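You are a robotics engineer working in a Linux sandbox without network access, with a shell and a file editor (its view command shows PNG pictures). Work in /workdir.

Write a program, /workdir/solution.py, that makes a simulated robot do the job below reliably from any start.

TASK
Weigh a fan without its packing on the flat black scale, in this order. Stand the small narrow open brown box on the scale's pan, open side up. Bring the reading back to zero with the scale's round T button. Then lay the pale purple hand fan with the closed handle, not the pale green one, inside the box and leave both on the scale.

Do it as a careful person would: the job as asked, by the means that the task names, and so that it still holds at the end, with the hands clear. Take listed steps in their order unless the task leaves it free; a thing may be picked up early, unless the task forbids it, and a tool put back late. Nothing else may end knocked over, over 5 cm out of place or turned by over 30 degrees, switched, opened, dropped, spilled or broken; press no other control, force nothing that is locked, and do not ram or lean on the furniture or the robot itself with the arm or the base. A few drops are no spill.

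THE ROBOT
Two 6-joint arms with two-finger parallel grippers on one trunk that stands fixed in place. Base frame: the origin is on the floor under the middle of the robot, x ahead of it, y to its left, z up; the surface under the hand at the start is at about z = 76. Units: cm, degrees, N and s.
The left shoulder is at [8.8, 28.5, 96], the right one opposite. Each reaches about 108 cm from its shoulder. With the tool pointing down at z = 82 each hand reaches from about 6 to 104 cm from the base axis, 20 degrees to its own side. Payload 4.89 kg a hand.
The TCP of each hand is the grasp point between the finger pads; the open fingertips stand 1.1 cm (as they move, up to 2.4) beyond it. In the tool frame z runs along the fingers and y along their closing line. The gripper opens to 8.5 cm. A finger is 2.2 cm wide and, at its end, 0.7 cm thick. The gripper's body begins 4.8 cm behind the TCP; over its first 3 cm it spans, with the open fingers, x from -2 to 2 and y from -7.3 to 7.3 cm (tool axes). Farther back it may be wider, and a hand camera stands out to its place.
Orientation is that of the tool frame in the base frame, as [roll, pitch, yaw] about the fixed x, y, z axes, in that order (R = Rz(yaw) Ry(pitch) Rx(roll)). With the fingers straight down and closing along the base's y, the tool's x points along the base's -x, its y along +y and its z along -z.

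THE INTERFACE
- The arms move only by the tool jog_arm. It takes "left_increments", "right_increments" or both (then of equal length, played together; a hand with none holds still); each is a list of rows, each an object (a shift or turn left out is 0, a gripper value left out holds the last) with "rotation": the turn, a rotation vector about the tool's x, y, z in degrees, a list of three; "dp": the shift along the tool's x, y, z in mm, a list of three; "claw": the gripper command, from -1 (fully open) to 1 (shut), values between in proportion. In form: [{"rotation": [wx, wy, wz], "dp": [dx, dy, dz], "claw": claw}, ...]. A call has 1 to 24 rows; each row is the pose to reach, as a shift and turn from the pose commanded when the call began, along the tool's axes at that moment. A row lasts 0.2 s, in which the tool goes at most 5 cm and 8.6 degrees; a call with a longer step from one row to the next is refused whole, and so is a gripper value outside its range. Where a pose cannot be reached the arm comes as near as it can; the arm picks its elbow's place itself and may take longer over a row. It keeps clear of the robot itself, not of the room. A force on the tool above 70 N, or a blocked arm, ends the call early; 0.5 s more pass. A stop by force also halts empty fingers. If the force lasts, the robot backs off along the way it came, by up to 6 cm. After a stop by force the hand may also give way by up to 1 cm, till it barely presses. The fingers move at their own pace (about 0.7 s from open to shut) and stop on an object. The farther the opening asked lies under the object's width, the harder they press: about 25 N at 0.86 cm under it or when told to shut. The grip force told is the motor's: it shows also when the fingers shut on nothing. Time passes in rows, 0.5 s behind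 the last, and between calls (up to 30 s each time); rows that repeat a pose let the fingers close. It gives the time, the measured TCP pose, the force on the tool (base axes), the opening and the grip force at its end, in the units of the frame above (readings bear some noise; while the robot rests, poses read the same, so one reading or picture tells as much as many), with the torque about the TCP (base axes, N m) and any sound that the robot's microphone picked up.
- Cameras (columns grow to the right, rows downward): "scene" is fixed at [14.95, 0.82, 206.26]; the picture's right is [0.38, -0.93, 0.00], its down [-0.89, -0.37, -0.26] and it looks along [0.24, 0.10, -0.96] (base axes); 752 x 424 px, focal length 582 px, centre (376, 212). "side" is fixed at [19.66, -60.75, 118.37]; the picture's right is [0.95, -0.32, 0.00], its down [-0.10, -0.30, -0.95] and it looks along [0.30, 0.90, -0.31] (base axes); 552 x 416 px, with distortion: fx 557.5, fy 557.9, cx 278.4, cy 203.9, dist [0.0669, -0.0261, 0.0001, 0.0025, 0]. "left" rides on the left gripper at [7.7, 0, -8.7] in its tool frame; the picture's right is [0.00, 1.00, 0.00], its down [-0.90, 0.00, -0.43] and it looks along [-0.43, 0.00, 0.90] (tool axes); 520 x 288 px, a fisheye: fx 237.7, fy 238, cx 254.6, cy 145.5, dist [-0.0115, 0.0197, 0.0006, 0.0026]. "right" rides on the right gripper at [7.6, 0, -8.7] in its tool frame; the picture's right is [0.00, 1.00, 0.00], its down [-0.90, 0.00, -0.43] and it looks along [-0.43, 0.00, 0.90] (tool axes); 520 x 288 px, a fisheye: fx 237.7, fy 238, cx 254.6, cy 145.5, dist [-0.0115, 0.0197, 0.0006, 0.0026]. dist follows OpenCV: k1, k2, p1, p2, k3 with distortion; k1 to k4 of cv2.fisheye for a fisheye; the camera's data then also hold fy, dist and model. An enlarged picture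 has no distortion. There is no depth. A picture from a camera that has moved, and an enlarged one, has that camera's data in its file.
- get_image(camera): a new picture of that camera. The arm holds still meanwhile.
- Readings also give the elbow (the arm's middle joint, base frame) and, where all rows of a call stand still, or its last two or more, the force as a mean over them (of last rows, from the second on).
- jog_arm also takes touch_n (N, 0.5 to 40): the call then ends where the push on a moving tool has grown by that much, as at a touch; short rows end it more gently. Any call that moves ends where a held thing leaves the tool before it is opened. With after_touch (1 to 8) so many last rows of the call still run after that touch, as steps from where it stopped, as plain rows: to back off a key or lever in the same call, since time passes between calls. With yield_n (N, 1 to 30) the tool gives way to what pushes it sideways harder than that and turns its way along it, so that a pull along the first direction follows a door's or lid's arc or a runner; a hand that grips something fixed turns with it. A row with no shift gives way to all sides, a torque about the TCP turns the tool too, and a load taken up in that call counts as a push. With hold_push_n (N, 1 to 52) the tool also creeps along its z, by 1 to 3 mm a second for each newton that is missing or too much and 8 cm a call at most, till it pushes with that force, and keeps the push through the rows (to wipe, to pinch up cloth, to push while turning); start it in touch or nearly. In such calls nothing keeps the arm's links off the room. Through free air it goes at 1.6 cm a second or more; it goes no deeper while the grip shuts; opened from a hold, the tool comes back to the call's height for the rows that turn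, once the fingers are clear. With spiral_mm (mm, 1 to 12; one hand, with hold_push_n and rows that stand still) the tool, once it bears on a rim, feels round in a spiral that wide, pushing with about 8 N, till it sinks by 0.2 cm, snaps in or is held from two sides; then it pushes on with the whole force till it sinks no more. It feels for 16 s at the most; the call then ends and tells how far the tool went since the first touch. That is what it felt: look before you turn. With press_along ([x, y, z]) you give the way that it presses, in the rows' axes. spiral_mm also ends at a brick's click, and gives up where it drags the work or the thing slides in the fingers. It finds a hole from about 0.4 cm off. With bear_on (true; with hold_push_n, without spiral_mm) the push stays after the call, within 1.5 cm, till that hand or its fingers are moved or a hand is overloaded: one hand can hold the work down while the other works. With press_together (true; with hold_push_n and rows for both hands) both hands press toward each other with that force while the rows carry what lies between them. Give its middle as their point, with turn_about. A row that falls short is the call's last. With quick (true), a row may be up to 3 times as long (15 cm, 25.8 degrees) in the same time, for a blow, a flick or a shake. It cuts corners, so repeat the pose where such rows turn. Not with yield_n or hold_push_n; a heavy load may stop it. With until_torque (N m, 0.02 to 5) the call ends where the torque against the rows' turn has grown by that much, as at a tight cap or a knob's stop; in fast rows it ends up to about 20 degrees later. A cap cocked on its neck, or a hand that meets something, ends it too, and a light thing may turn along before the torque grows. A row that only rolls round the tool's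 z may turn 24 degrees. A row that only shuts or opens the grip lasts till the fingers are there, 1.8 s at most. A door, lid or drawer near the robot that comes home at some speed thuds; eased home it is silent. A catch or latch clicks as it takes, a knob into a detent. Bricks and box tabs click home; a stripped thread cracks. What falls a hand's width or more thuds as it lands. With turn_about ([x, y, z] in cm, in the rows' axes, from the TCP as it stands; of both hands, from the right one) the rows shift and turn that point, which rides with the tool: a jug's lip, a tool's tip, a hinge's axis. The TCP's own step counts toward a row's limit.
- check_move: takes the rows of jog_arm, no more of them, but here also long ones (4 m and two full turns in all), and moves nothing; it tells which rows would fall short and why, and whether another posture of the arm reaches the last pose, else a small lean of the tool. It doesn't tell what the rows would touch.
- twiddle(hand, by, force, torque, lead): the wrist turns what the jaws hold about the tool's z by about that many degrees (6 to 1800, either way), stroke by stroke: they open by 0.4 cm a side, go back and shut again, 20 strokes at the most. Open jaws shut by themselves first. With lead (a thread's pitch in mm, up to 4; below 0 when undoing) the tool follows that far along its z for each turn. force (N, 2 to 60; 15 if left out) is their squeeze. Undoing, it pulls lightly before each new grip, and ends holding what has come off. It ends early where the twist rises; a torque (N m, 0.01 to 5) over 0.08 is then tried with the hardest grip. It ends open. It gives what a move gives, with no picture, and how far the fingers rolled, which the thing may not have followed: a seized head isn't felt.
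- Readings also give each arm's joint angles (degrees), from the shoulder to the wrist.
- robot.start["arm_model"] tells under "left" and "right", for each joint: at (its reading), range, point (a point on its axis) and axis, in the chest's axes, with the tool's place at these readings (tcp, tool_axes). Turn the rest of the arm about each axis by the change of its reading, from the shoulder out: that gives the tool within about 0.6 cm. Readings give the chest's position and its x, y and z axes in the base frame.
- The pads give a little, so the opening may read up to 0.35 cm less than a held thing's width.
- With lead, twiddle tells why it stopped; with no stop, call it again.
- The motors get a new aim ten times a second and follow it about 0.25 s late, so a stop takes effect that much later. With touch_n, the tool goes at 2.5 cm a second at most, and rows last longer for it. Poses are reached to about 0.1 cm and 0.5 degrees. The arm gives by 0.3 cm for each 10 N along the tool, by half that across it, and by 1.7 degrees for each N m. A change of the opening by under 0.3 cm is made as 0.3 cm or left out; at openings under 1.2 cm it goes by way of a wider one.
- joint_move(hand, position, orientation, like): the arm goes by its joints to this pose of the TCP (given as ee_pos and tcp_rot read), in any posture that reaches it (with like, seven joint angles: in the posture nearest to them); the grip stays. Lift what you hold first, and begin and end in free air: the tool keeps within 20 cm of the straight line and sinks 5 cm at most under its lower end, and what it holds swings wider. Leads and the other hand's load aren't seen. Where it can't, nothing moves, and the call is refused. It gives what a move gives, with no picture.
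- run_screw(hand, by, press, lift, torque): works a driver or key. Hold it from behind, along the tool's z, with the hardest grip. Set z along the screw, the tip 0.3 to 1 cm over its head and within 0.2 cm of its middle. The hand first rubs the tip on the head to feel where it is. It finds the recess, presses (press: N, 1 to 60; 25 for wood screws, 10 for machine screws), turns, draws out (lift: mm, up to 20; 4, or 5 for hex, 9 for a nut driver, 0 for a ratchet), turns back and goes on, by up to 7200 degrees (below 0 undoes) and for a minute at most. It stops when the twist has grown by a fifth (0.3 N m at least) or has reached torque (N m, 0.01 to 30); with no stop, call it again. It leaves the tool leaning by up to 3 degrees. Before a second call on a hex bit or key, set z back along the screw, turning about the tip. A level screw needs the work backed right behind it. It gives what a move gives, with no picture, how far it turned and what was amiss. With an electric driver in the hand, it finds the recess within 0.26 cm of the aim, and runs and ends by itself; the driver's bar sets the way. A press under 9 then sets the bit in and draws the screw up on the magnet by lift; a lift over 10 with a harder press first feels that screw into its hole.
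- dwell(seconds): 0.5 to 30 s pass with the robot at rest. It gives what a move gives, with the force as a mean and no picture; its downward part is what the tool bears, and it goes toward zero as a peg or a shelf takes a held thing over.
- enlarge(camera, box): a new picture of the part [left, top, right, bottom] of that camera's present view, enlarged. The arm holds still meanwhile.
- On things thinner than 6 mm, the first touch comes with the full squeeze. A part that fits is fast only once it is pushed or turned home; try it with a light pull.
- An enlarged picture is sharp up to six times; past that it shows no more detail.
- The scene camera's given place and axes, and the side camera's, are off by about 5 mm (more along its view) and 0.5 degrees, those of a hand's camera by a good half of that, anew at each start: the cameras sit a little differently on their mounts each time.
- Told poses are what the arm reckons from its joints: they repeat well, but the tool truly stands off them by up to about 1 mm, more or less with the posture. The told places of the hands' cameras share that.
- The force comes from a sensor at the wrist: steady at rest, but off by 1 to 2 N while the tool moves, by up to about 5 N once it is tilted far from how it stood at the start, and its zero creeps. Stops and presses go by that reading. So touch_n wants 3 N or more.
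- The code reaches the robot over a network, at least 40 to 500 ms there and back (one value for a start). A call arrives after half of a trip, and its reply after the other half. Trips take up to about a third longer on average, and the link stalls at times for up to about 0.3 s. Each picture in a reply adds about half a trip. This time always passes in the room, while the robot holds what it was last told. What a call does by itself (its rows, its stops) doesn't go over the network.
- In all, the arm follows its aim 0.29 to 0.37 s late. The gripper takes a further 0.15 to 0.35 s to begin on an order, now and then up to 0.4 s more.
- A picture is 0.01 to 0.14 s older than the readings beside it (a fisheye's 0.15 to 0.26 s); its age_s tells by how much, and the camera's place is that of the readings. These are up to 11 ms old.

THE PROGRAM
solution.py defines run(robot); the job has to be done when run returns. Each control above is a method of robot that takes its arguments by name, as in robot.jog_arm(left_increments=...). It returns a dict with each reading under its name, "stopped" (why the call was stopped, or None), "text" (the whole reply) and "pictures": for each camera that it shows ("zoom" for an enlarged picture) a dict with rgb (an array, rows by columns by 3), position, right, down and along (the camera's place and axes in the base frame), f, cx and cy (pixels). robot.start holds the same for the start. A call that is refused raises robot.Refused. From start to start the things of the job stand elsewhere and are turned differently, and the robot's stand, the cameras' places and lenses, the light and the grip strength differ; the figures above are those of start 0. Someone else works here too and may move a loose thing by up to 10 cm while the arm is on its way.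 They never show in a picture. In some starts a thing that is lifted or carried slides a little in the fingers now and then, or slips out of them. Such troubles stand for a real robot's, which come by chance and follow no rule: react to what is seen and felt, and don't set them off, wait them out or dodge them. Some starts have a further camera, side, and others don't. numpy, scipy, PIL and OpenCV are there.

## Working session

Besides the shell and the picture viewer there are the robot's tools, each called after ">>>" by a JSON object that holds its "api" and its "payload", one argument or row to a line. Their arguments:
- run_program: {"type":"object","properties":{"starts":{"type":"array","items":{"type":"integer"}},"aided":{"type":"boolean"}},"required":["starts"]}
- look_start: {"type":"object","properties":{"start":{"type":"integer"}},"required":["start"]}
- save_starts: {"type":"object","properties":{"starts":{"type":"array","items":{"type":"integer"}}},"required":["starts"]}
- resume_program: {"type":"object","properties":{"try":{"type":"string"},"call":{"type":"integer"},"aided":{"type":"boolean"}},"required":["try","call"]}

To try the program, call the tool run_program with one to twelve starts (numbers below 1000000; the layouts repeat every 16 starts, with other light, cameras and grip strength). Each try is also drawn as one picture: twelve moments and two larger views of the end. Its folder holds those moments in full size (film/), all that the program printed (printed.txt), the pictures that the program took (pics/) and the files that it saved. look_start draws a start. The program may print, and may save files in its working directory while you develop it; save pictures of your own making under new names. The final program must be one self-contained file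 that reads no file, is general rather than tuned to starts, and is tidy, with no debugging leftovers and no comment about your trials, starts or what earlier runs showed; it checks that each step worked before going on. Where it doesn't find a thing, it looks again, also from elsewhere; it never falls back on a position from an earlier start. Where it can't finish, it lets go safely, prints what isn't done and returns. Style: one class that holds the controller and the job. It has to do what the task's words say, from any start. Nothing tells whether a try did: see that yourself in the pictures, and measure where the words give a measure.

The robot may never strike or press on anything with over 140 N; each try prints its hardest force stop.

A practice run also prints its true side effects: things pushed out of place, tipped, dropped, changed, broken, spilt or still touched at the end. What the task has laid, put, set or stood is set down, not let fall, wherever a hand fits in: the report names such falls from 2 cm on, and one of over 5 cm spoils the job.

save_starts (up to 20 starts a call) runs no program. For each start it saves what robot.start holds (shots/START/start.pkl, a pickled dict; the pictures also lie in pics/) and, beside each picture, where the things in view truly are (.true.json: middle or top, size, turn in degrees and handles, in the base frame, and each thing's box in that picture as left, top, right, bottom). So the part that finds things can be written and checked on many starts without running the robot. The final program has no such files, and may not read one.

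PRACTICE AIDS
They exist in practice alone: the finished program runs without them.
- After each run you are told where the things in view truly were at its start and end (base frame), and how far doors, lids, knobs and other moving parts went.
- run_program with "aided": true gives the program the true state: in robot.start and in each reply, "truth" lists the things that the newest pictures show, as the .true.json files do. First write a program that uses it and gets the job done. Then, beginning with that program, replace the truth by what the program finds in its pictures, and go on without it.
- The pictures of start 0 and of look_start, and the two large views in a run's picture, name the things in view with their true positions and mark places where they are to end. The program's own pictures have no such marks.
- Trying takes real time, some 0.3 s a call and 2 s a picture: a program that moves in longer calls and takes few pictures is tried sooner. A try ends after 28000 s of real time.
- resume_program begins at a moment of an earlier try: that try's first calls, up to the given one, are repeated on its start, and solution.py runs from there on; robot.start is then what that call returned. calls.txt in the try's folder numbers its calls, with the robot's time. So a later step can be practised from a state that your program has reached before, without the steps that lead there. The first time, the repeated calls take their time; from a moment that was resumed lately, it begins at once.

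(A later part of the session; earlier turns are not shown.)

```bash
cd /workdir && wc -l main.py && sed -n 1,380p main.py
```

```text
726 main.py
"""Weigh a fan without its packing: box on the scale, tare, purple fan into the box.

Lengths are in cm and angles in degrees. A pose is a 4 x 4 matrix in the base frame. Things are
found by fitting the outline of a simple solid model to colour maps of the pictures. A step whose
check fails raises RuntimeError; the job is then taken up again from what the cameras show.
"""
from itertools import takewhile
from operator import itemgetter

import cv2
import numpy as np
from numpy.linalg import inv, norm
from scipy.ndimage import gaussian_filter1d
from scipy.spatial.transform import Rotation


def frame(position=(0, 0, 0), yaw=0.0, pitch=0.0, roll=0.0):
    pose = np.eye(4)
    pose[:3, :3] = Rotation.from_euler("xyz", [roll, pitch, yaw], degrees=True).as_matrix()
    pose[:3, 3] = position
    return pose


def turned(rotation_vector):
    pose = np.eye(4)
    pose[:3, :3] = Rotation.from_rotvec(rotation_vector, degrees=True).as_matrix()
    return pose


def turn_of(pose):
    return Rotation.from_matrix(pose[:3, :3]).as_rotvec(degrees=True)


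def pointing_down(position, heading):
    """A tool pose with the fingers down and the hand camera looking toward heading."""
    return frame(position, yaw=heading, pitch=180)


def raised(pose, height):
    return frame((0, 0, height)) @ pose


def at_height(pose, z):
    return raised(pose, z - pose[2, 3])


def transform(pose, points):
    return np.asarray(points, float) @ pose[:3, :3].T + pose[:3, 3]


def yaw_of(pose):
    """The yaw of a thing or the heading of the tool."""
    return np.degrees(np.arctan2(-pose[0, 1], pose[1, 1]))


def tilt_of(pose):
    return np.degrees(np.arccos(np.clip(pose[2, 2], -1, 1)))


def wrap(angle):
    return (angle + 180) % 360 - 180


def close(a, b, distance, angle):
    return norm(a[:3, 3] - b[:3, 3]) < distance and norm(turn_of(inv(a) @ b)) < angle


def ramp(value, low, high):
    return np.clip((value - low) / (high - low), 0, 1)


def rectangle(x, y):
    return np.array([[x[0], y[0]], [x[1], y[0]], [x[1], y[1]], [x[0], y[1]]], float)


def circle(radius):
    angles = np.radians(np.arange(0, 360, 15))
    return radius * np.stack([np.cos(angles), np.sin(angles)], 1)


def prism(shape, *heights):
    return np.array([[x, y, z] for z in heights for x, y in np.reshape(shape, (-1, 2))])


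# The robot and its bench.
HAND, IDLE_HAND = "left", "right"
PARKED = (42, -48, 112)
SHOULDER, REACH = np.array([6, 42]), 90
EASY_HEADING = -40
OPEN = 8.5
BENCH_Z = 76.0
BENCH_MIDDLE = (55, 5)
LOOK_Z = BENCH_Z + 30
LOOK_HEADINGS = (-90, 0, 75)
LOOKOUTS = [(38, 20), (58, 10), (38, -15), (58, 40)]
ROUNDS = 16

# The things. Each has its origin on its underside and its x along its length: toward the back
# of the scale, and from the fan's head to its handle. Parts are convex, marks are the borders of
# dark patches on the top, and fill is the share of the outline that shows the thing's colour.
BOX_HEIGHT, BOX_FLOOR = 7.0, 0.4
BOX = {
    "name": "box", "colour": "brown", "fill": 0.9, "middle": (0, 0, 3.5), "floor": BOX_FLOOR,
    "parts": [prism(rectangle((-8.8, 8.8), (-3.7, 3.7)), 0, BOX_HEIGHT)], "marks": [],
    "grip": pointing_down((0, 0, 5), 0), "width": 7.35, "squeeze": 0.75,
}
FAN = {
    "name": "purple fan", "colour": "pale", "fill": 0.6, "middle": (5.05, 0, 2.5),
    "parts": [np.vstack([prism(circle(2.6), 0), prism(circle(2.68), 6.1)]),
              prism(rectangle((2, 12.8), (-1.45, 1.45)), 0, 3.3)],
    "marks": [prism(circle(2.2), 6.2), prism(rectangle((4.3, 7.3), (-0.8, 0.8)), 3.4)],
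    "grip": pointing_down((0, 0, 5.8), 90), "width": 5.4, "squeeze": 1.1,
}
SCALE_HEIGHT = 1.8
SCALE = {
    "name": "scale", "colour": "grey", "fill": 0.8, "middle": (0, 0, 1), "floor": SCALE_HEIGHT,
    "parts": [prism(rectangle((-9, 9), (-6.5, 6.5))[:, None] + circle(2), 0.3, SCALE_HEIGHT)],
    "marks": [],
}
PAN = frame((1.8, 0, SCALE_HEIGHT))
DISPLAY = frame((-8.6, 0, SCALE_HEIGHT))
BUTTON_HEIGHT = 0.3
STACK = [SCALE, BOX, FAN]
HALF_TURN = frame(yaw=180)
SCORE = itemgetter(0)
STEPS = ["stand the box on the pan", "bring the reading to zero", "lay the purple fan in the box"]


class FanWeigher:
    """The controller and the job."""

    def __init__(self, robot):
        self.robot = robot
        self.reading = robot.start
        self.camera_shift = None
        self.view = None
        self.seen = {}
        self.held = None
        self.in_hand = None
        self.first_view = None
        self.button = None
        self.tared = False
        self.to_do = STEPS

    # ---------------------------------------------------------------- moving

    def tool(self, hand=HAND):
        roll, pitch, yaw = self.reading[f"{hand}_tcp_rot"]
        return frame(self.reading[f"{hand}_ee_pos"], yaw, pitch, roll)

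    def gap(self):
        return self.reading[f"{HAND}_finger_gap"]

    @staticmethod
    def fingertips(gap):
        """How far the fingertips stand beyond the TCP."""
        return np.interp(gap, [0, 3, 5.4, 7.4, OPEN], [2.35, 2.3, 2.05, 1.55, 1.1])

    def gripper(self):
        """Convex solids that enclose the fingers and their links."""
        tip, y = self.fingertips(self.gap()), self.gap() / 2
        finger = prism(rectangle((-1.1, 1.1), (y, y + 1.4)), tip, tip - 3.8)
        links = np.vstack([prism(rectangle((-2, 2), (y, y + 3.1)), tip - 3.8),
                           prism(rectangle((-2, 2), (0, 7.3)), -8)])
        return [transform(self.tool(), part * (1, side, 1))
                for part in (finger, links) for side in (1, -1)]

    @staticmethod
    def wrist(tool):
        return wrap(yaw_of(tool) - EASY_HEADING)

    def handier(self, pose, tool_in_pose=np.eye(4)):
        """The pose or its half turn, whichever suits the wrist better."""
        return min(pose, pose @ HALF_TURN, key=lambda p: abs(self.wrist(p @ tool_in_pose)))

    def jog(self, rows, hand=HAND, **options):
        """Play rows, and keep track of what is held."""
        self.reading = self.robot.jog_arm(**{f"{hand}_increments": rows}, **options)
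        if self.held:
            name = self.held["name"]
            self.seen[name] = self.tool() @ self.in_hand
            if "left the tool" in (self.reading["stopped"] or "") \
                    or self.gap() < self.held["width"] - 0.45:
                self.held = None
                raise RuntimeError(f"the {name} slipped out of the fingers")

    def fingers(self, gap):
        self.jog([{"claw": 1 - 2 * min(gap, OPEN) / OPEN}] * 3)

    def move(self, goal, step=4.0, touch=None, hand=HAND):
        """Go straight to a pose. False if a touch of so many newtons ended the move."""
        start = self.tool(hand)
        shift = goal[:3, 3] - start[:3, 3]
        swing = self.wrist(goal) - self.wrist(start)
        lean = turn_of(inv(frame(yaw=swing) @ start) @ goal)
        count = int(max(norm(shift) / step, (abs(swing) + norm(lean)) / 7.5)) + 1
        path = [frame(start[:3, 3] + shift * k, swing * k) @ turned(turn_of(start)) @ turned(lean * k)
                for k in np.arange(1, count + 1) / count] + [goal] * 2
        for first in range(0, len(path), 24):
            steps = [inv(self.tool(hand)) @ pose for pose in path[first:first + 24]]
            rows = [{"dp": (s[:3, 3] * 10).tolist(), "rotation": turn_of(s).tolist()} for s in steps]
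            self.jog(rows, hand, **({"touch_n": touch} if touch else {}))
            if self.reading["stopped"]:
                if touch:
                    return False
                raise RuntimeError(self.reading["stopped"])
        if not close(self.tool(hand), goal, 1, 3):
            raise RuntimeError("the arm fell short of its goal")
        return True

    def travel(self, goal, z=LOOK_Z):
        """Go up to a height, across, and down to a pose."""
        for pose in (at_height(self.tool(), z), at_height(goal, z), goal):
            if not close(self.tool(), pose, 0.5, 2):
                self.move(pose)

    def lower(self, contact, force=4, step=0.3):
        """Creep down to a touch, and return how far above the expected pose it came."""
        for _ in range(4):
            before = self.tool()
            if self.move(raised(contact, -1.2), step, force):
                raise RuntimeError("nothing was felt where a surface should be")
            early = self.tool()[2, 3] - contact[2, 3]
            if early < 0.5 or close(before, self.tool(), 0.4, 5):
                break
        return early

    # ---------------------------------------------------------------- pictures

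    def picture(self, camera=HAND):
        raw = self.robot.get_image(camera=camera)["pictures"][camera]
        self.view = self.develop(raw, camera, self.mat_colour(raw["rgb"]))
        return self.view

    def enlarged(self, centre, radius):
        """The part of the last picture around a point."""
        pixels = np.clip(self.project(self.view, prism(circle(radius), 0) + centre),
                         0, self.view["rgb"].shape[1::-1])
        box = [int(v) for v in (*pixels.min(0), *pixels.max(0))]
        raw = self.robot.enlarge(camera=self.view["camera"], box=box)["pictures"]["zoom"]
        return self.develop(raw, self.view["camera"], self.view["mat"])

    @staticmethod
    def mat_colour(rgb):
        """The colour of the green mat, which tells the exposure and the colour cast."""
        pixels = rgb[::3, ::3].reshape(-1, 3).astype(np.float32)
        red, green, blue = pixels.T
        mat = pixels[(green > 1.35 * red) & (green > 0.95 * blue) & (green > 45)]
        return np.median(mat, 0) if len(mat) > 100 else np.float32([51, 118, 94])

    def develop(self, raw, camera, mat):
        """Add colour maps, the calibrated camera place and the solids that block the view."""
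        rgb = cv2.GaussianBlur(raw["rgb"].astype(np.float32), (0, 0), 0.6) * (118 / mat[1])
        red, green, blue = cv2.split(np.log(rgb + 6))
        cast = np.log(mat[2] / mat[1]) + 0.225
        red, blue = red - green + cast, blue - green - cast
        value = rgb.max(2)
        pic = dict(raw, camera=camera, mat=mat, light=green, tint=red + blue, blockers=[])
        pic["not mat"] = ramp(red, -0.55, -0.2)
        pic["brown"] = ramp(red - blue, 0.1, 0.35) * ramp(value, 20, 45)
        pic["grey"] = pic["not mat"] * (1 - ramp(pic["brown"], 0.5, 1))
        pic["pale"] = pic["not mat"] * ramp(red - blue, 0.3, 0.1) * ramp(value, 45, 80)
        if camera == HAND:
            pic["blockers"] = self.gripper()
            if self.camera_shift is not None:
                pic["position"] = raw["position"] + self.tool()[:3, :3] @ self.camera_shift
        return pic

    @staticmethod
    def flatten(pic, points):
        """Points as an ideal pinhole camera with focal length 1 would see them."""
        rays = np.asarray(points) - pic["position"]
        depth = np.maximum(rays @ pic["along"], 0.5)
        return np.stack([rays @ pic["right"] / depth, rays @ pic["down"] / depth], -1)

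    def project(self, pic, points):
        flat = self.flatten(pic, points)
        if pic.get("model") == "fisheye":
            radius = norm(flat, axis=-1, keepdims=True) + 1e-9
            angle = np.arctan(radius)
            flat = flat / radius * angle * np.polyval([*pic["dist"][::-1], 1], angle ** 2)
        return flat * [pic["f"], pic.get("fy", pic["f"])] + [pic["cx"], pic["cy"]]

    def sample(self, pic, layer, points):
        """A map's values at a 2-D array of points; NaN where the picture doesn't show them."""
        pixels = np.float32(self.project(pic, points) - 0.5)
        values = cv2.remap(pic[layer], pixels, None, cv2.INTER_LINEAR, borderValue=np.nan)
        values[norm(self.flatten(pic, points), axis=-1) > 2] = np.nan
        return values

    def top_view(self, pic, layer, pose, half_x, half_y, cell):
        """A map resampled on the pose's x-y plane with x up, and the point of each cell."""
        x, y = np.meshgrid(np.arange(half_x, -half_x - cell / 2, -cell),
                           np.arange(half_y, -half_y - cell / 2, -cell), indexing="ij")
        points = transform(pose, np.stack([x, y, 0 * x], -1))
        return self.sample(pic, layer, points), points

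    # ---------------------------------------------------------------- fitting models

    def silhouette(self, pic, solid):
        """The corners of a convex solid that make its outline, in order."""
        return solid[cv2.convexHull(np.float32(self.flatten(pic, solid)), returnPoints=False)[:, 0]]

    def others(self, things, last):
        """Those things before the last one that have been seen, with their poses."""
        return [(thing, self.seen[thing["name"]])
                for thing in takewhile(lambda t: t is not last, things) if thing["name"] in self.seen]

    def hidden(self, pic, thing, points, own_parts=()):
        """Which points lie behind the gripper, other parts or the things that go on top."""
        solids = [*own_parts, *pic["blockers"]]
        for other, pose in self.others(reversed(STACK), thing):
            solids += [transform(pose, part) for part in other["parts"]]
        result = np.zeros(len(points), bool)
        for solid in solids:
            rays = self.silhouette(pic, solid) - pic["position"]
            result |= ((points - pic["position"]) @ np.cross(rays, np.roll(rays, -1, 0)).T > 0).all(1)
        return result

    @staticmethod
    def along_loop(pic, loop):
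        """Evenly spaced points on a convex loop, and directions out of it across the view."""
        sides = np.roll(loop, -1, 0) - loop
        lengths = norm(sides, axis=1)
        ends = np.cumsum(lengths)
        stations = np.arange(0.2, ends[-1], 0.4)
        side = np.searchsorted(ends, stations)
        points = loop[side] + sides[side] * (1 - (ends[side] - stations) / lengths[side])[:, None]
        normals = np.cross(sides[side], points - pic["position"])
        normals /= norm(normals, axis=1, keepdims=True) + 1e-9
        return points, normals * np.sign(np.sum(normals * (points - loop.mean(0)), 1))[:, None]

    def edges(self, pic, thing, pose, reach):
        """Seek the model's visible edges in the picture, within reach of where they should be.

        Each row holds a model point, its normal, and the offset and strength of the edge found.
        """
        solids = [transform(pose, part) for part in thing["parts"]]
        loops = [(self.silhouette(pic, solid), thing["colour"], -1, solids[:i] + solids[i + 1:])
                 for i, solid in enumerate(solids)]
        to_camera = pic["position"] - transform(pose, thing["middle"])
        if to_camera @ pose[:3, 2] > 0.4 * norm(to_camera):
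            loops += [(transform(pose, mark), "light", 1, []) for mark in thing["marks"]]
        blur = max(1.2 * norm(to_camera) / pic["f"], reach / 8)
        offsets = np.linspace(-1, 1, 65) * (reach + 2 * blur)
        sigma = blur / (offsets[1] - offsets[0])
        rows = []
        for loop, layer, sign, others in loops:
            points, normals = self.along_loop(pic, loop)
            lines = self.sample(pic, layer, points[:, None] + offsets[:, None] * normals[:, None])
            steps = gaussian_filter1d(lines, sigma, order=1, mode="nearest")
            steps = np.tanh(np.nan_to_num(steps) * sign * sigma * 4)
            best = np.argmax(steps * (1 - 0.5 * (offsets / offsets[-1]) ** 2), 1)
            strength = np.maximum(steps[np.arange(len(best)), best], 0)
            visible = ~self.hidden(pic, thing, points + 0.2 * normals, others)
            rows.append(np.column_stack([points, normals, offsets[best], strength])[visible])
        return np.vstack(rows)

    def fit(self, pics, thing, pose, ways=(0, 1, 5), reach=2.5):
        """Move a pose onto the thing's edges. Ways 0 to 2 are shifts, 3 to 5 turns (x, y, z)."""
        ways = list(ways)
        damping = np.diag(np.array([0.02, 0.02, 0.02, 0.5, 0.5, 0.5])[ways])
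        for within in np.maximum(reach * 0.75 ** np.arange(12), 0.3):
            rows = np.vstack([self.edges(pic, thing, pose, within) for pic in pics])
            middle = transform(pose, thing["middle"])
            normals, offsets, strength = rows[:, 3:6], rows[:, 6], rows[:, 7]
            slopes = np.hstack([normals, np.cross(rows[:, :3] - middle, normals)])[:, ways]
            change = np.zeros(6)
            for spread in (0.6, 0.35, 0.2):
                misses = (offsets - slopes @ change[ways]) / max(spread * within, 0.1)
                weighted = slopes.T * strength ** 2 / (1 + misses ** 2)
                change[ways] = np.linalg.solve(weighted @ slopes + damping, weighted @ offsets)
            pose = frame(middle + change[:3]) @ turned(np.degrees(change[3:])) @ frame(-middle) @ pose
        return pose

    def inside(self, pic, thing, pose, layer):
        """A map's values within the visible part of the thing."""
        values = []
        for part in thing["parts"]:
            loop, _ = self.along_loop(pic, self.silhouette(pic, transform(pose, part)))
```

```bash
cd /workdir && sed -n 380,800p main.py
```

```text
            loop, _ = self.along_loop(pic, self.silhouette(pic, transform(pose, part)))
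            points = np.vstack([loop + (loop.mean(0) - loop) * k for k in (0.2, 0.45, 0.7)])
            values.append(self.sample(pic, layer, points[None])[0][~self.hidden(pic, thing, points)])
        return np.nan_to_num(np.concatenate(values))

    def support(self, pics, thing, pose):
        """How well the pictures bear a pose out, from 0 to 1: edges in place, the right colour."""
        scores = []
        for pic in pics:
            slack = 0.12 + 0.8 * norm(pose[:3, 3] - pic["position"]) / pic["f"]
            rows = self.edges(pic, thing, pose, 2 * slack)
            score = np.sum((abs(rows[:, 6]) < slack) & (rows[:, 7] > 0.3)) / max(len(rows), 90)
            fill = self.inside(pic, thing, pose, thing["colour"])
            score *= ramp(fill.sum() / max(len(fill), 1), thing["fill"] - 0.4, thing["fill"])
            if thing is FAN and score > 0:
                purple = np.median(self.inside(pic, thing, pose, "tint")[fill >= 0.9 * fill.max()])
                score *= ramp(purple, -0.1, -0.02)
            scores.append(score)
        return np.mean(scores)

    def blobs(self, pic, thing, rest, centre, radius):
        """Rough poses near a centre where the picture has the footprint of a resting thing."""
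        cell = 0.5
        middle = transform(rest, thing["middle"])
        view, points = self.top_view(pic, thing["colour"], frame((*centre[:2], middle[2] + 1)),
                                     radius + 14, radius + 14, cell)
        view = np.nan_to_num(view, nan=0.3)
        view[self.hidden(pic, thing, points.reshape(-1, 3)).reshape(view.shape)] = 0.6
        poses = [frame(yaw=yaw) @ frame(middle * (-1, -1, 0)) @ rest for yaw in range(0, 360, 10)]
        matches = []
        for pose in poses:
            foot = np.zeros((73, 73), np.float32)
            for part in thing["parts"]:
                corners = np.int32(np.round(36 - transform(pose, part)[:, 1::-1] / cell))
                cv2.fillConvexPoly(foot, cv2.convexHull(corners), 1)
            around = cv2.dilate(foot, cv2.getStructuringElement(cv2.MORPH_ELLIPSE, (11, 11))) - foot
            matches.append(cv2.filter2D(view, -1, foot / foot.sum() - around / around.sum()))
        best, which = np.max(matches, 0), np.argmax(matches, 0)
        best[norm(points[..., :2] - centre[:2], axis=-1) > radius] = 0
        for _ in range(4):
            peak = np.unravel_index(np.argmax(best), best.shape)
            for index in (which[peak], which[peak] - len(poses) // 2):
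                yield frame(points[peak] * (1, 1, 0)) @ poses[index]
            best[norm(points - points[peak], axis=-1) < 8] = 0

    # ---------------------------------------------------------------- finding things

    def ground(self, thing, point):
        """The height at which a thing rests at a point: on the bench, the scale or in the box."""
        return BENCH_Z + sum(
            other["floor"] for other, pose in self.others(STACK, thing)
            if all(abs(transform(inv(pose), point)[:2]) < other["parts"][0].max(0)[:2]))

    def settle(self, pic, thing, pose, reach):
        """Fit a thing that stands level; gives support and pose. Rough cameras may be off in z."""
        pose = at_height(pose, self.ground(thing, transform(pose, thing["middle"])))
        pose = self.fit([pic], thing, pose, reach=reach)
        if pic["camera"] != HAND or self.camera_shift is None:
            nearer = self.fit([pic], thing, pose, (0, 1, 2, 5), 0.6)
            pose = nearer if close(nearer, pose, 3, 10) else pose
        return self.support([pic], thing, pose), pose

    def search(self, pic, thing, centre=BENCH_MIDDLE, radius=60, guesses=()):
        """Likely poses of the thing near a centre and within reach, the best first."""
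        guesses = [*guesses, *self.blobs(pic, thing, frame((0, 0, BENCH_Z)), centre, radius)]
        found = sorted((self.settle(pic, thing, pose, 2.5) for pose in guesses), key=SCORE)
        return [pose for score, pose in reversed(found)
                if score > 0.3 and norm(pose[:2, 3] - SHOULDER) < REACH]

    def tumbled(self, pics, thing, centre, level):
        """The best support and pose for a thing that may lie in any way; level ones go first."""
        guesses = [*level, *self.blobs(pics[0], thing, frame((0, 0, BENCH_Z)), centre, 10)]
        free = [self.fit(pics, thing, self.fit(pics, thing, pose, (0, 1, 2, 5)), range(6))
                for pose in guesses]
        return max(((self.support(pics, thing, pose) - penalty, pose)
                    for poses, penalty in ((level, 0), (free, 0.08)) for pose in poses), key=SCORE)

    def look(self, point, heading, z=LOOK_Z):
        """A picture from above a point, or from as near to that as the arm easily comes."""
        offset = np.asarray(point[:2]) - SHOULDER
        place = SHOULDER + offset * min(1, (REACH - 9) / norm(offset))
        self.travel(pointing_down((*place, z), heading))
        return self.picture()

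    def headings(self):
        return sorted(LOOK_HEADINGS, key=lambda heading: abs(wrap(heading - yaw_of(self.tool()))))

    def leads(self, thing):
        """Where to look: at the last sight of a thing, then wherever wider views suggest it."""
        if thing["name"] in self.seen:
            yield self.seen[thing["name"]]
        else:
            yield from self.search(self.first_view, thing)[:1]
        for lookout in LOOKOUTS:
            yield from self.search(self.look(lookout, 0, LOOK_Z + 10), thing)
            yield from self.search(self.picture("scene"), thing)

    def sightings(self, thing):
        """Follow the leads, and yield each pose that looks from above bear out."""
        visited = []
        for lead in self.leads(thing):
            middle = transform(lead, thing["middle"])
            if any(norm(middle[:2] - place) < 4 for place in visited):
                continue
            visited.append(middle[:2])
            pics, level = [], []
            for heading in self.headings():
                found = self.search(self.look(middle, heading), thing, middle, 14, [lead])
                if found:
                    middle = transform(found[0], thing["middle"])
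                if norm(middle[:2] - self.tool()[:2, 3]) > 3:
                    self.look(middle, heading)
                pics.append(self.enlarged(middle, 15))
                if found:
                    score, pose = self.settle(pics[-1], thing, found[0], 1)
                    level.append(pose)
                    if score > 0.85:
                        yield pose
            score, pose = self.tumbled(pics, thing, middle, level)
            if score > 0.6:
                yield pose
        raise RuntimeError(f"the {thing['name']} wasn't found")

    def confirm(self, thing):
        """Refine a thing's pose in the last picture; it has to be where it was seen."""
        before = self.seen[thing["name"]]
        pose = self.fit([self.view], thing, before, reach=1.2)
        if self.support([self.view], thing, pose) < 0.55 or not close(pose, before, 0.7, 4):
            raise RuntimeError(f"the {thing['name']} isn't where it was seen")
        self.seen[thing["name"]] = pose
        return pose

    def calibrate(self):
        """Find the hand camera's true place on its mount from two views of the scale."""
        scale = self.seen["scale"]
        equations, places = [], []
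        for heading in (EASY_HEADING + 55, EASY_HEADING - 55):
            self.look(scale[:3, 3], heading)
            pic = self.enlarged(scale[:3, 3], 16)
            pose = self.fit([pic], SCALE, scale, (0, 1, 2, 5))
            if self.support([pic], SCALE, pose) < 0.7:
                raise RuntimeError("the scale doesn't show clearly")
            equations.append(np.hstack([-self.tool()[:3, :3], np.eye(3, 2)]))
            places.append(pose[:3, 3] - (0, 0, BENCH_Z))
        shift = np.linalg.lstsq(np.vstack(equations), np.hstack(places), rcond=None)[0][:3]
        if norm(shift) > 2.5:
            raise RuntimeError("two views of the scale disagree")
        self.camera_shift = shift

    def find_button(self, scale):
        """How well a white T shows beside the display of a scale at this pose, and where."""
        row = raised(scale @ DISPLAY, BUTTON_HEIGHT)
        view, points = self.top_view(self.enlarged(row[:3, 3], 9), "light", row, 2, 8, 0.04)
        letter = np.zeros((31, 31), np.float32)
        letter[4:8, 6:25] = letter[4:27, 13:18] = 1
        match = cv2.matchTemplate(np.exp(np.nan_to_num(view)), cv2.GaussianBlur(letter, (0, 0), 1),
                                  cv2.TM_CCOEFF_NORMED)
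        _, score, _, (column, line) = cv2.minMaxLoc(match)
        return score, points[line + 15, column + 15]

    def locate_scale(self):
        """Find the scale and its T button, which also tells front from back."""
        for outline in self.sightings(SCALE):
            for scale in sorted((outline, outline @ HALF_TURN), key=lambda pose: -pose[0, 0]):
                score, button = self.find_button(scale)
                if score > 0.8:
                    self.seen["scale"], self.button = scale, button
                    return

    def glyphs(self):
        """For each character on the display, whether it has the tall hole of a zero."""
        display = self.seen["scale"] @ DISPLAY
        view, _ = self.top_view(self.enlarged(display[:3, 3], 5), "light", display, 1.8, 3.6, 0.025)
        view = np.exp(np.nan_to_num(view))
        ink = np.uint8(view < np.percentile(view[40:-40, 50:-50], [3, 75]).mean())
        contours, tree = cv2.findContours(np.pad(ink, 1, constant_values=1), cv2.RETR_CCOMP,
                                          cv2.CHAIN_APPROX_SIMPLE)
        boxes = [cv2.boundingRect(contour) for contour in contours]
        found = sorted((box, hole) for box, (_, _, hole, parent) in zip(boxes, tree[0])
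                       if parent < 0 and 20 < box[2] < 110 and 50 < box[3] < 80)
        return [hole >= 0 and boxes[hole][3] > 0.6 * box[3] for box, hole in found]

    def reads_zero(self):
        """Whether the display shows a lone zero and the unit. Glare calls for another view."""
        glyphs = self.glyphs()
        for heading in self.headings():
            if len(glyphs) < 2:
                self.look(self.seen["scale"][:3, 3], heading)
                glyphs = self.glyphs()
        if len(glyphs) < 2:
            raise RuntimeError("the display can't be read")
        return len(glyphs) == 2 and glyphs[0]

    # ---------------------------------------------------------------- handling

    def pick(self, thing):
        """Grip a thing that has just been located, after a last look from close by."""
        self.travel(raised(self.handier(self.seen[thing["name"]] @ thing["grip"]), 7))
        self.picture()
        pose = self.confirm(thing)
        grip = self.handier(pose @ thing["grip"])
        self.move(raised(grip, 4))
        if not self.move(grip, 0.5, touch=4):
            raise RuntimeError(f"the fingers met something on their way to the {thing['name']}")
        self.fingers(thing["width"] - thing["squeeze"])
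        if abs(self.gap() - thing["width"]) > 0.4:
            raise RuntimeError(f"the fingers didn't close on the {thing['name']}")
        self.held, self.in_hand = thing, inv(grip) @ pose

    def release(self, margin):
        """Open the fingers by a margin, draw them out and open them wide."""
        self.held = None
        self.fingers(self.gap() + margin)
        self.move(self.tool() @ frame((0, 0, -5)), 0.6)
        self.fingers(OPEN)

    def fan_in_hand(self):
        """Measure how the fan hangs; gives the tool's pose as seen from the levelled fan."""
        fan = self.fit([self.picture()], FAN, self.seen["purple fan"], range(6), 2)
        if self.support([self.view], FAN, fan) < 0.55 or tilt_of(fan) > 13:
            raise RuntimeError("the fan has slid too far in the fingers")
        self.seen["purple fan"], self.in_hand = fan, inv(self.tool()) @ fan
        return inv(frame(transform(fan, (0, 0, 3)) - (0, 0, 3), yaw_of(fan))) @ self.tool()

    def free_spot(self):
        """An empty place on the mat near the front of the scale."""
        front = transform(self.seen["scale"], (-25, 0, 0))
        view, points = self.top_view(self.picture("scene"), "not mat", frame(front), 45, 45, 1)
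        room = cv2.distanceTransform(np.uint8(view < 0.5), cv2.DIST_L2, 5)
        merit = np.minimum(room, 13) - 0.1 * norm(points - front, axis=-1)
        return points[np.unravel_index(np.argmax(merit), merit.shape)]

    def set_aside(self):
        """Put what is held down on the mat."""
        goal = pointing_down(self.free_spot() + (0, 0, self.held["grip"][2, 3]), EASY_HEADING)
        self.travel(raised(goal, 6), BENCH_Z + 20)
        self.lower(goal)
        self.release(OPEN)

    def let_go(self):
        """Get the hand empty and up, clear of everything."""
        if self.held:
            self.set_aside()
        elif self.gap() < OPEN - 0.2:
            self.release(0.45)
        self.travel(at_height(self.tool(), LOOK_Z))

    # ---------------------------------------------------------------- the job

    def survey(self):
        """See where the three things are now."""
        if self.camera_shift is None:
            self.move(at_height(self.tool(IDLE_HAND), PARKED[2]), hand=IDLE_HAND)
            self.move(pointing_down(PARKED, 0), hand=IDLE_HAND)
            self.first_view = self.picture("scene")
            self.locate_scale()
            self.calibrate()
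        for thing in (FAN, BOX):
            self.seen[thing["name"]] = next(self.sightings(thing))
        self.locate_scale()

    def box_on_pan(self):
        box = inv(self.seen["scale"] @ PAN) @ self.seen["box"]
        return norm(box[:3, 3]) < 2.2 and tilt_of(box) < 6 and abs(box[0, 0]) < 0.3

    def fan_in_box(self):
        fan = transform(inv(self.seen["box"]) @ self.seen["purple fan"], np.vstack(FAN["parts"]))
        return np.all(abs(fan) < BOX["parts"][0].max(0) + 0.5)

    def stand_box(self):
        self.pick(BOX)
        scale = self.seen["scale"]
        goal = self.handier(scale @ PAN @ frame(yaw=90) @ BOX["grip"])
        above = raised(goal, 6.5)
        self.travel(frame(-20 * scale[:3, 0]) @ above, above[2, 3])
        self.move(above)
        if self.lower(goal) > 3.5:
            raise RuntimeError("the box met something above the pan")
        self.release(OPEN)

    def tare(self):
        press = self.handier(pointing_down(self.button + (0, 0, self.fingertips(0)),
                                           yaw_of(self.seen["scale"])))
        self.travel(raised(press, 8))
        self.picture()
        self.confirm(SCALE)
        self.fingers(0)
        self.move(raised(press, 1.5))
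        self.lower(press, force=6, step=0.15)
        self.move(raised(press, 10))
        self.fingers(OPEN)
        self.picture()
        if not self.reads_zero():
            raise RuntimeError("the reading didn't go back to zero")
        self.tared = True

    def lay_fan(self):
        self.pick(FAN)
        box = self.seen["box"]
        carry_z = box[2, 3] + BOX_HEIGHT + 3.5 + FAN["grip"][2, 3]
        self.move(at_height(self.tool(), carry_z))
        head = frame((-FAN["middle"][0], 0, BOX_FLOOR))
        hold = head @ self.fan_in_hand()
        self.travel(at_height(self.handier(box, hold) @ hold, carry_z), carry_z)
        hold = head @ self.fan_in_hand()
        box = self.handier(self.confirm(BOX), hold)
        self.move(at_height(box @ hold, carry_z))
        if not self.move(raised(box @ hold, 3.2), 0.5, touch=4):
            raise RuntimeError("the fan met the rim of the box")
        # With the handle against its end of the box there is room for a finger behind the head.
        goal = box @ frame((1, 0, 0)) @ hold
        self.move(raised(goal, 3.2), 0.3)
        if self.lower(goal) > 1.2:
            raise RuntimeError("the fan didn't reach the floor of the box")
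        self.release(0.45)

    def advance(self):
        """Look at the bench and take the next step. True if there is none left."""
        self.survey()
        if not self.box_on_pan():
            self.to_do = STEPS
            self.stand_box()
        elif not self.fan_in_box():
            self.to_do = STEPS[1:]
            if not (self.tared and self.reads_zero()):
                self.tare()
            self.to_do = STEPS[2:]
            self.lay_fan()
        elif self.reads_zero():
            raise RuntimeError("the scale doesn't show the fan's weight")
        else:
            self.to_do = []

    def run(self):
        for rounds_left in range(ROUNDS, -1, -1):
            try:
                self.let_go()
                if not self.to_do or not rounds_left:
                    break
                self.advance()
            except (RuntimeError, self.robot.Refused) as trouble:
                print(f"Trouble: {trouble}.")
        print(f"Not done: {'; '.join(self.to_do)}." if self.to_do else "Done.")


def run(robot):
    FanWeigher(robot).run()
```

```bash
cd /workdir && ls && cat wrap_dev.py build.sh ed.py replay.py summ.py show.py rp.py && python summ.py 013
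```

```text
aided1.py
base_dev.py
build.sh
colors.py
data.py
ed.py
main.py
mont.py
old
pics
replay.py
rp.py
runs
shots
show.py
solution.py
src
start0
summ.py
t1.py
t2.py
t3.py
t4.py
t5.py
t6.py
t7.py
tools_truth.py
vdev.py
view
wrap_dev.py


# ---- development wrapper
import pickle as _pk, time as _tm, sys as _sys
class _Proxy:
    def __init__(s, r):
        s.r=r; s.start=r.start; s.Refused=r.Refused; s.rec=[('start',{},r.start)]; s.log=open('log.txt','w'); s.truth=None; s.hook=None
    def say(s,*a): print(*a,file=s.log); s.log.flush()
    def __getattr__(s,name):
        def call(**kw):
            if s.hook: s.hook(s,name,kw)
            r=getattr(s.r,name)(**kw); s.rec.append((name,kw,r))
            if 'left_ee_pos' in r:
                s.say(len(s.rec)-1,name,'t',r['t'],r['left_ee_pos'],r['left_tcp_rot'],'F',r['left_contact_force'],'gap',r['left_finger_gap'],(r['stopped'] or '')[:80],[x for x in r['text'].split('\n') if x.startswith('heard')] or '')
            else:
                tr=[(t['name'][-5:],t['centre'],t['yaw'],t['tilt']) for t in r.get('truth') or [] if t['name'] in('fan box','finished fan','bench scale') and 'centre' in t and t['centre'][1]<70]
                s.say(len(s.rec)-1,name,kw,tr if tr!=s.truth else ''); s.truth=tr
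            return r
        return call
def _fmt(x):
    if isinstance(x,np.ndarray) and x.shape==(4,4): return '<%.2f %.2f %.2f y%.1f t%.0f>'%(*x[:3,3],yaw_of(x),tilt_of(x))
    if isinstance(x,np.ndarray): return str(np.round(x,2))
    if isinstance(x,dict): return x.get('name','pic')
    if isinstance(x,(list,tuple)): return '['+' '.join(_fmt(y) for y in (x if len(x)>3 or (len(x) and isinstance(x[0],(bool,np.bool_))) else x[:2]))+']'
    if isinstance(x,(float,np.floating)): return '%.2f'%x
    return str(x)
def _trace(name):
    f=getattr(FanWeigher,name)
    def g(self,*a,**k):
        t=_tm.process_time()
        try: r=f(self,*a,**k)
        except RuntimeError as e:
            self.robot.say('   !!',name,_fmt(a),e); raise
        extra=''
        if name=='settle' and a[3]>1: return r
        if name=='calibrate': extra=_fmt(self.camera_shift)
        if name=='confirm': extra=_fmt(self.support([self.view],a[0],r))
        if name=='fan_in_hand': extra=_fmt([self.support([self.view],FAN,self.seen['purple fan']),self.seen['purple fan']])
        self.robot.say('   >>',name,_fmt(a),'->',_fmt(r),extra,'%.1fs'%(_tm.process_time()-t)); return r
    setattr(FanWeigher,name,g)
for _n in 'settle tumbled glyphs confirm calibrate find_button lower fan_in_hand pick free_spot set_aside'.split():
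    if hasattr(FanWeigher,_n): _trace(_n)
_HOOK=None
def run(robot):
    p=_Proxy(robot); w=FanWeigher(p); p.w=w; p.hook=_HOOK
    try: w.run()
    finally:
        _pk.dump(p.rec,open('rec.pkl','wb')); print('t',w.reading['t'],len(p.rec),'calls')
cat /workdir/main.py /workdir/wrap_dev.py "$@" > /workdir/solution.py; cd /workdir; python -c "import solution"
s=open('/workdir/main.py').read()
def rep(a,b):
    global s
    assert s.count(a)==1,(s.count(a),a)
    s=s.replace(a,b)
def repall(a,b):
    global s
    assert a in s,a
    s=s.replace(a,b)
def between(a,b,new):
    global s
    i=s.index(a); j=s.index(b,i); s=s[:i]+new+s[j:]
def save(): open('/workdir/main.py','w').write(s)
"""Feed recorded replies to the present program, as far as its calls match."""
import sys,pickle,os
sys.path.insert(0,'/workdir'); import solution
class End(BaseException): pass
class R:
    Refused=type('Refused',(Exception,),{})
    def __init__(s,rec): s.rec=rec; s.start=rec[0][2]; s.i=0
    def __getattr__(s,n):
        def f(**kw):
            s.i+=1
            if s.i>=len(s.rec) or s.rec[s.i][0]!=n: raise End()
            return s.rec[s.i][2]
        return f
os.makedirs('/tmp/rp',exist_ok=True); os.chdir('/tmp/rp')
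for d in sys.argv[1:]:
    r=R(pickle.load(open(f'/workdir/runs/{d}/rec.pkl','rb')))
    try: solution.run(r)
    except End: print(d,'replayed',r.i,'of',len(r.rec))
import sys,glob,re
for f in sorted(sum([glob.glob(f'/workdir/runs/{p}*/log.txt') for p in sys.argv[1:]],[])):
    out=[]
    for l in open(f):
        m=re.match(r'\s+>> (\w+) \[(.*?)\] -> (.*) [\d.]+s$',l.rstrip())
        if l.startswith('   !!'): out.append('!!'+l.split()[1])
        if not m: continue
        n,a,r=m.groups(); th='F' if 'fan' in a else 'B' if 'box' in a else 'S'
        if n=='settle': out.append(th+r[1:5].lstrip('0'))
        if n=='tumbled': out.append('TUMB'+th+r[1:5]+re.search(r' t\d+',r).group())
        if n=='confirm': out.append('c'+th+r.split()[-1].lstrip('0'))
        if n=='find_button': out.append('T'+r[1:5].lstrip('0'))
        if n=='glyphs': out.append('g'+''.join(x[0] for x in r.strip('[] ').split()))
        if n=='lower': out.append('L'+r.strip())
        if n=='fan_in_hand': out.append('h'+re.search(r'\[([\d.]+)',r).group(1).lstrip('0')+re.findall(r' (t\d+)',r)[-1])
    print(f.split('/')[-2][4:].replace('start',''),' '.join(out))
"""replay a run and draw fits; usage: show.py run maxscore"""
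import sys,pickle,os,cv2,numpy as np
d=sys.argv[1]; mx=float(sys.argv[2]); first=int(sys.argv[3]) if len(sys.argv)>3 else 0
sys.path.insert(0,'/workdir'); import solution as S
from rp import draw,montage
ims=[];labs=[]
def add(w,pic,th,p,lab):
    ims.append(draw(w,pic,[(th,p)])); labs.append(lab); ims.append(cv2.cvtColor(np.uint8(pic[th['colour']]*255),cv2.COLOR_GRAY2BGR)); labs.append('fill %.2f'%w.inside(pic,th,p,th['colour']).mean())
f=S.FanWeigher.settle
def g(w,pic,th,p,reach):
    r=f(w,pic,th,p,reach)
    if reach<=1 and r[0]<mx: add(w,pic,th,r[1],'%d %.2f'%(len(w.robot.rec)-1,r[0]))
    return r
S.FanWeigher.settle=g
f2=S.FanWeigher.tumbled
def g2(w,pics,th,c):
    r=f2(w,pics,th,c)
    for pic in pics: add(w,pic,th,r[1],'%d tumbled %.2f %.2f'%(len(w.robot.rec)-1,r[0],w.support([pic],th,r[1])))
    return r
S.FanWeigher.tumbled=g2
sys.argv=['',d]; exec(open('/workdir/replay.py').read())
print(len(ims)//2,'fits'); montage(ims[2*first:][:12],4,'/workdir/view/a.png',380,labs[2*first:])
from main import *
from data import *
from mont import montage
class Play:
    Refused=KeyError
    def __init__(s,rec): s.rec=rec; s.start=rec[0][2]
def load(d):
    rec=pickle.load(open(f'/workdir/runs/{d}/rec.pkl','rb')); return rec
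def walk(rec,w):
    for i,(n,kw,r) in enumerate(rec):
        if 'left_ee_pos' in r: w.reading=r
        elif n=='get_image':
            raw=r['pictures'][kw['camera']]; w.view=w.develop(raw,kw['camera'],w.mat_colour(raw['rgb'])); yield i,n,w.view,r
        elif n=='enlarge': yield i,n,w.develop(r['pictures']['zoom'],kw['camera'],w.view['mat']),r
def draw(w,pic,items,k=1):
    im=cv2.resize(pic['rgb'][:,:,::-1].copy(),None,fx=k,fy=k)
    for th,p in items:
        rows=w.edges(pic,th,p,0.4)
        for uv,r in zip(w.project(pic,rows[:,:3]),rows):
            cv2.circle(im,tuple(int(round(x*k-.5)) for x in np.clip(uv,-1e4,1e4)),1,(0,255,255) if abs(r[6])<.2 and r[7]>.3 else (0,0,255),-1)
    return im
106 S1.00 T.98 F.93 B1.00 S1.00 T.95 !!confirm !!pick F.95 B1.00 S1.00 T.94 cB1.00 L0.18 F.97 B1.00 S.99 T.95 cS.90 L-0.16 gTF cF.98 h.97t0 h.95t0 cB.98 L0.17 F.69 F.84 F.85 TUMBF0.79 t0 B1.00 S.99 T.93 gFF
107 S1.00 T.95 F.95 B.99 S1.00 T.93 cB.90 F.98 B1.00 S1.00 T.92 cB1.00 L0.10 F.99 B1.00 S1.00 T.92 cS.98 L-0.18 gTF cF.98 h.97t3 h.96t3 cB.98 L0.31 F.76 F.89 B1.00 S1.00 T.92 gFFFF
108 S1.00 T.97 F.98 B1.00 S1.00 T.94 cB1.00 L0.15 F.97 B1.00 S.99 T.94 cS.96 L-0.16 gTF cF.96 h.96t1 h.95t1 cB.98 L0.21 F.70 F.90 B1.00 S.99 T.93 gFFFF
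109 S1.00 T.97 F.97 B1.00 S1.00 T.95 cB.94 L0.03 F.99 B1.00 S1.00 T.93 cS.93 L-0.29 gTF cF.97 h.95t0 h.96t0 cB.98 L0.22 F.72 F.88 B1.00 S.97 T.94 gFFFF
110 S1.00 T.96 F.99 B1.00 S1.00 T.92 cB1.00 L0.13 F.97 B1.00 S.99 T.92 cS1.00 L-0.15 gTF cF.98 h.98t1 h.93t0 cB.97 L0.21 F.72 F.85 B1.00 S.99 T.89 gFFFF
111 S1.00 T.96 F.94 B1.00 S1.00 T.94 !!confirm !!pick F.96 B1.00 S1.00 T.96 cB1.00 L0.12 F.98 B1.00 S1.00 T.95 cS.98 L-0.15 gTF cF.93 h.97t1 h.95t1 cB.98 L0.14 F.71 F.87 B1.00 S.99 T.93 gFFFF
112 S1.00 T.96 F.99 B1.00 S1.00 T.93 cB1.00 L0.05 F.99 B1.00 S.99 T.92 cS.99 L-0.20 gTF cF.95 h.96t2 h.96t3 cB.98 L0.27 F.70 F.87 B1.00 S.99 T.93 gFFFF
113 S1.00 T.96 F.98 B1.00 S1.00 T.93 cB1.00 L0.08 F.96 B1.00 S.99 T.95 cS.94 L-0.18 gTF cF.97 h.97t1 h.93t1 cB.99 L0.20 F.70 F.88 B1.00 S1.00 T.94 gFFFF
114 S1.00 T.95 F.96 B1.00 S1.00 T.92 !!confirm !!pick F.95 B1.00 S1.00 T.93 cB1.00 L0.07 F.95 B1.00 S1.00 T.92 cS.99 L-0.28 gTF cF.97 h.96t1 h.96t0 cB.97 L0.23 F.71 F.89 B1.00 S1.00 T.92 gFFFF
115 S1.00 T.96 F.96 B1.00 S1.00 T.95 cB1.00 L0.31 F.97 B1.00 S.99 T.94 cS.97 L-0.18 gTF cF.97 h.96t3 h.97t3 cB.98 L0.20 F.72 F.85 B1.00 S.99 T.94 gFFFF
116 S1.00 T.97 F.94 B.99 S1.00 T.94 cB.99 L0.09 F.93 B1.00 S.99 T.93 cS.93 L-0.18 gTF cF.97 h.96t1 h.95t1 cB.99 L0.19 F.70 F.88 B1.00 S.99 T.92 gFFFF
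117 S1.00 T.96 F.94 B1.00 S1.00 T.95 cB1.00 L0.07 F.97 B1.00 S.99 T.95 cS.94 L-0.17 gTF cF.96 h.97t1 h.97t1 cB.98 L0.24 F.72 F.89 B1.00 S.99 T.94 gFFFF
```

```bash
cd /workdir && ls runs | tail -30 && ls runs/013*107* && cat runs/013*107*/printed.txt && ls runs/013*107*/film
```

```text
006_start6
006_start7
009_start3
009_start7
010_start0
010_start1
010_start3
010_start6
010_start7
010_start8
011_start100
011_start101
011_start102
011_start103
011_start104
011_start105
012_start103
012_start104
013_start106
013_start107
013_start108
013_start109
013_start110
013_start111
013_start112
013_start113
013_start114
013_start115
013_start116
013_start117
calls.txt
film
film.png
log.txt
pics
printed.txt
rec.pkl
solution.py
Trouble: the box slipped out of the fingers.
Done.
t 186.4 113 calls
00_0s.png
01_6s.png
02_23s.png
03_38s.png
04_58s.png
05_70s.png
06_93s.png
07_104s.png
08_127s.png
09_142s.png
10_172s.png
11_189s.png
```

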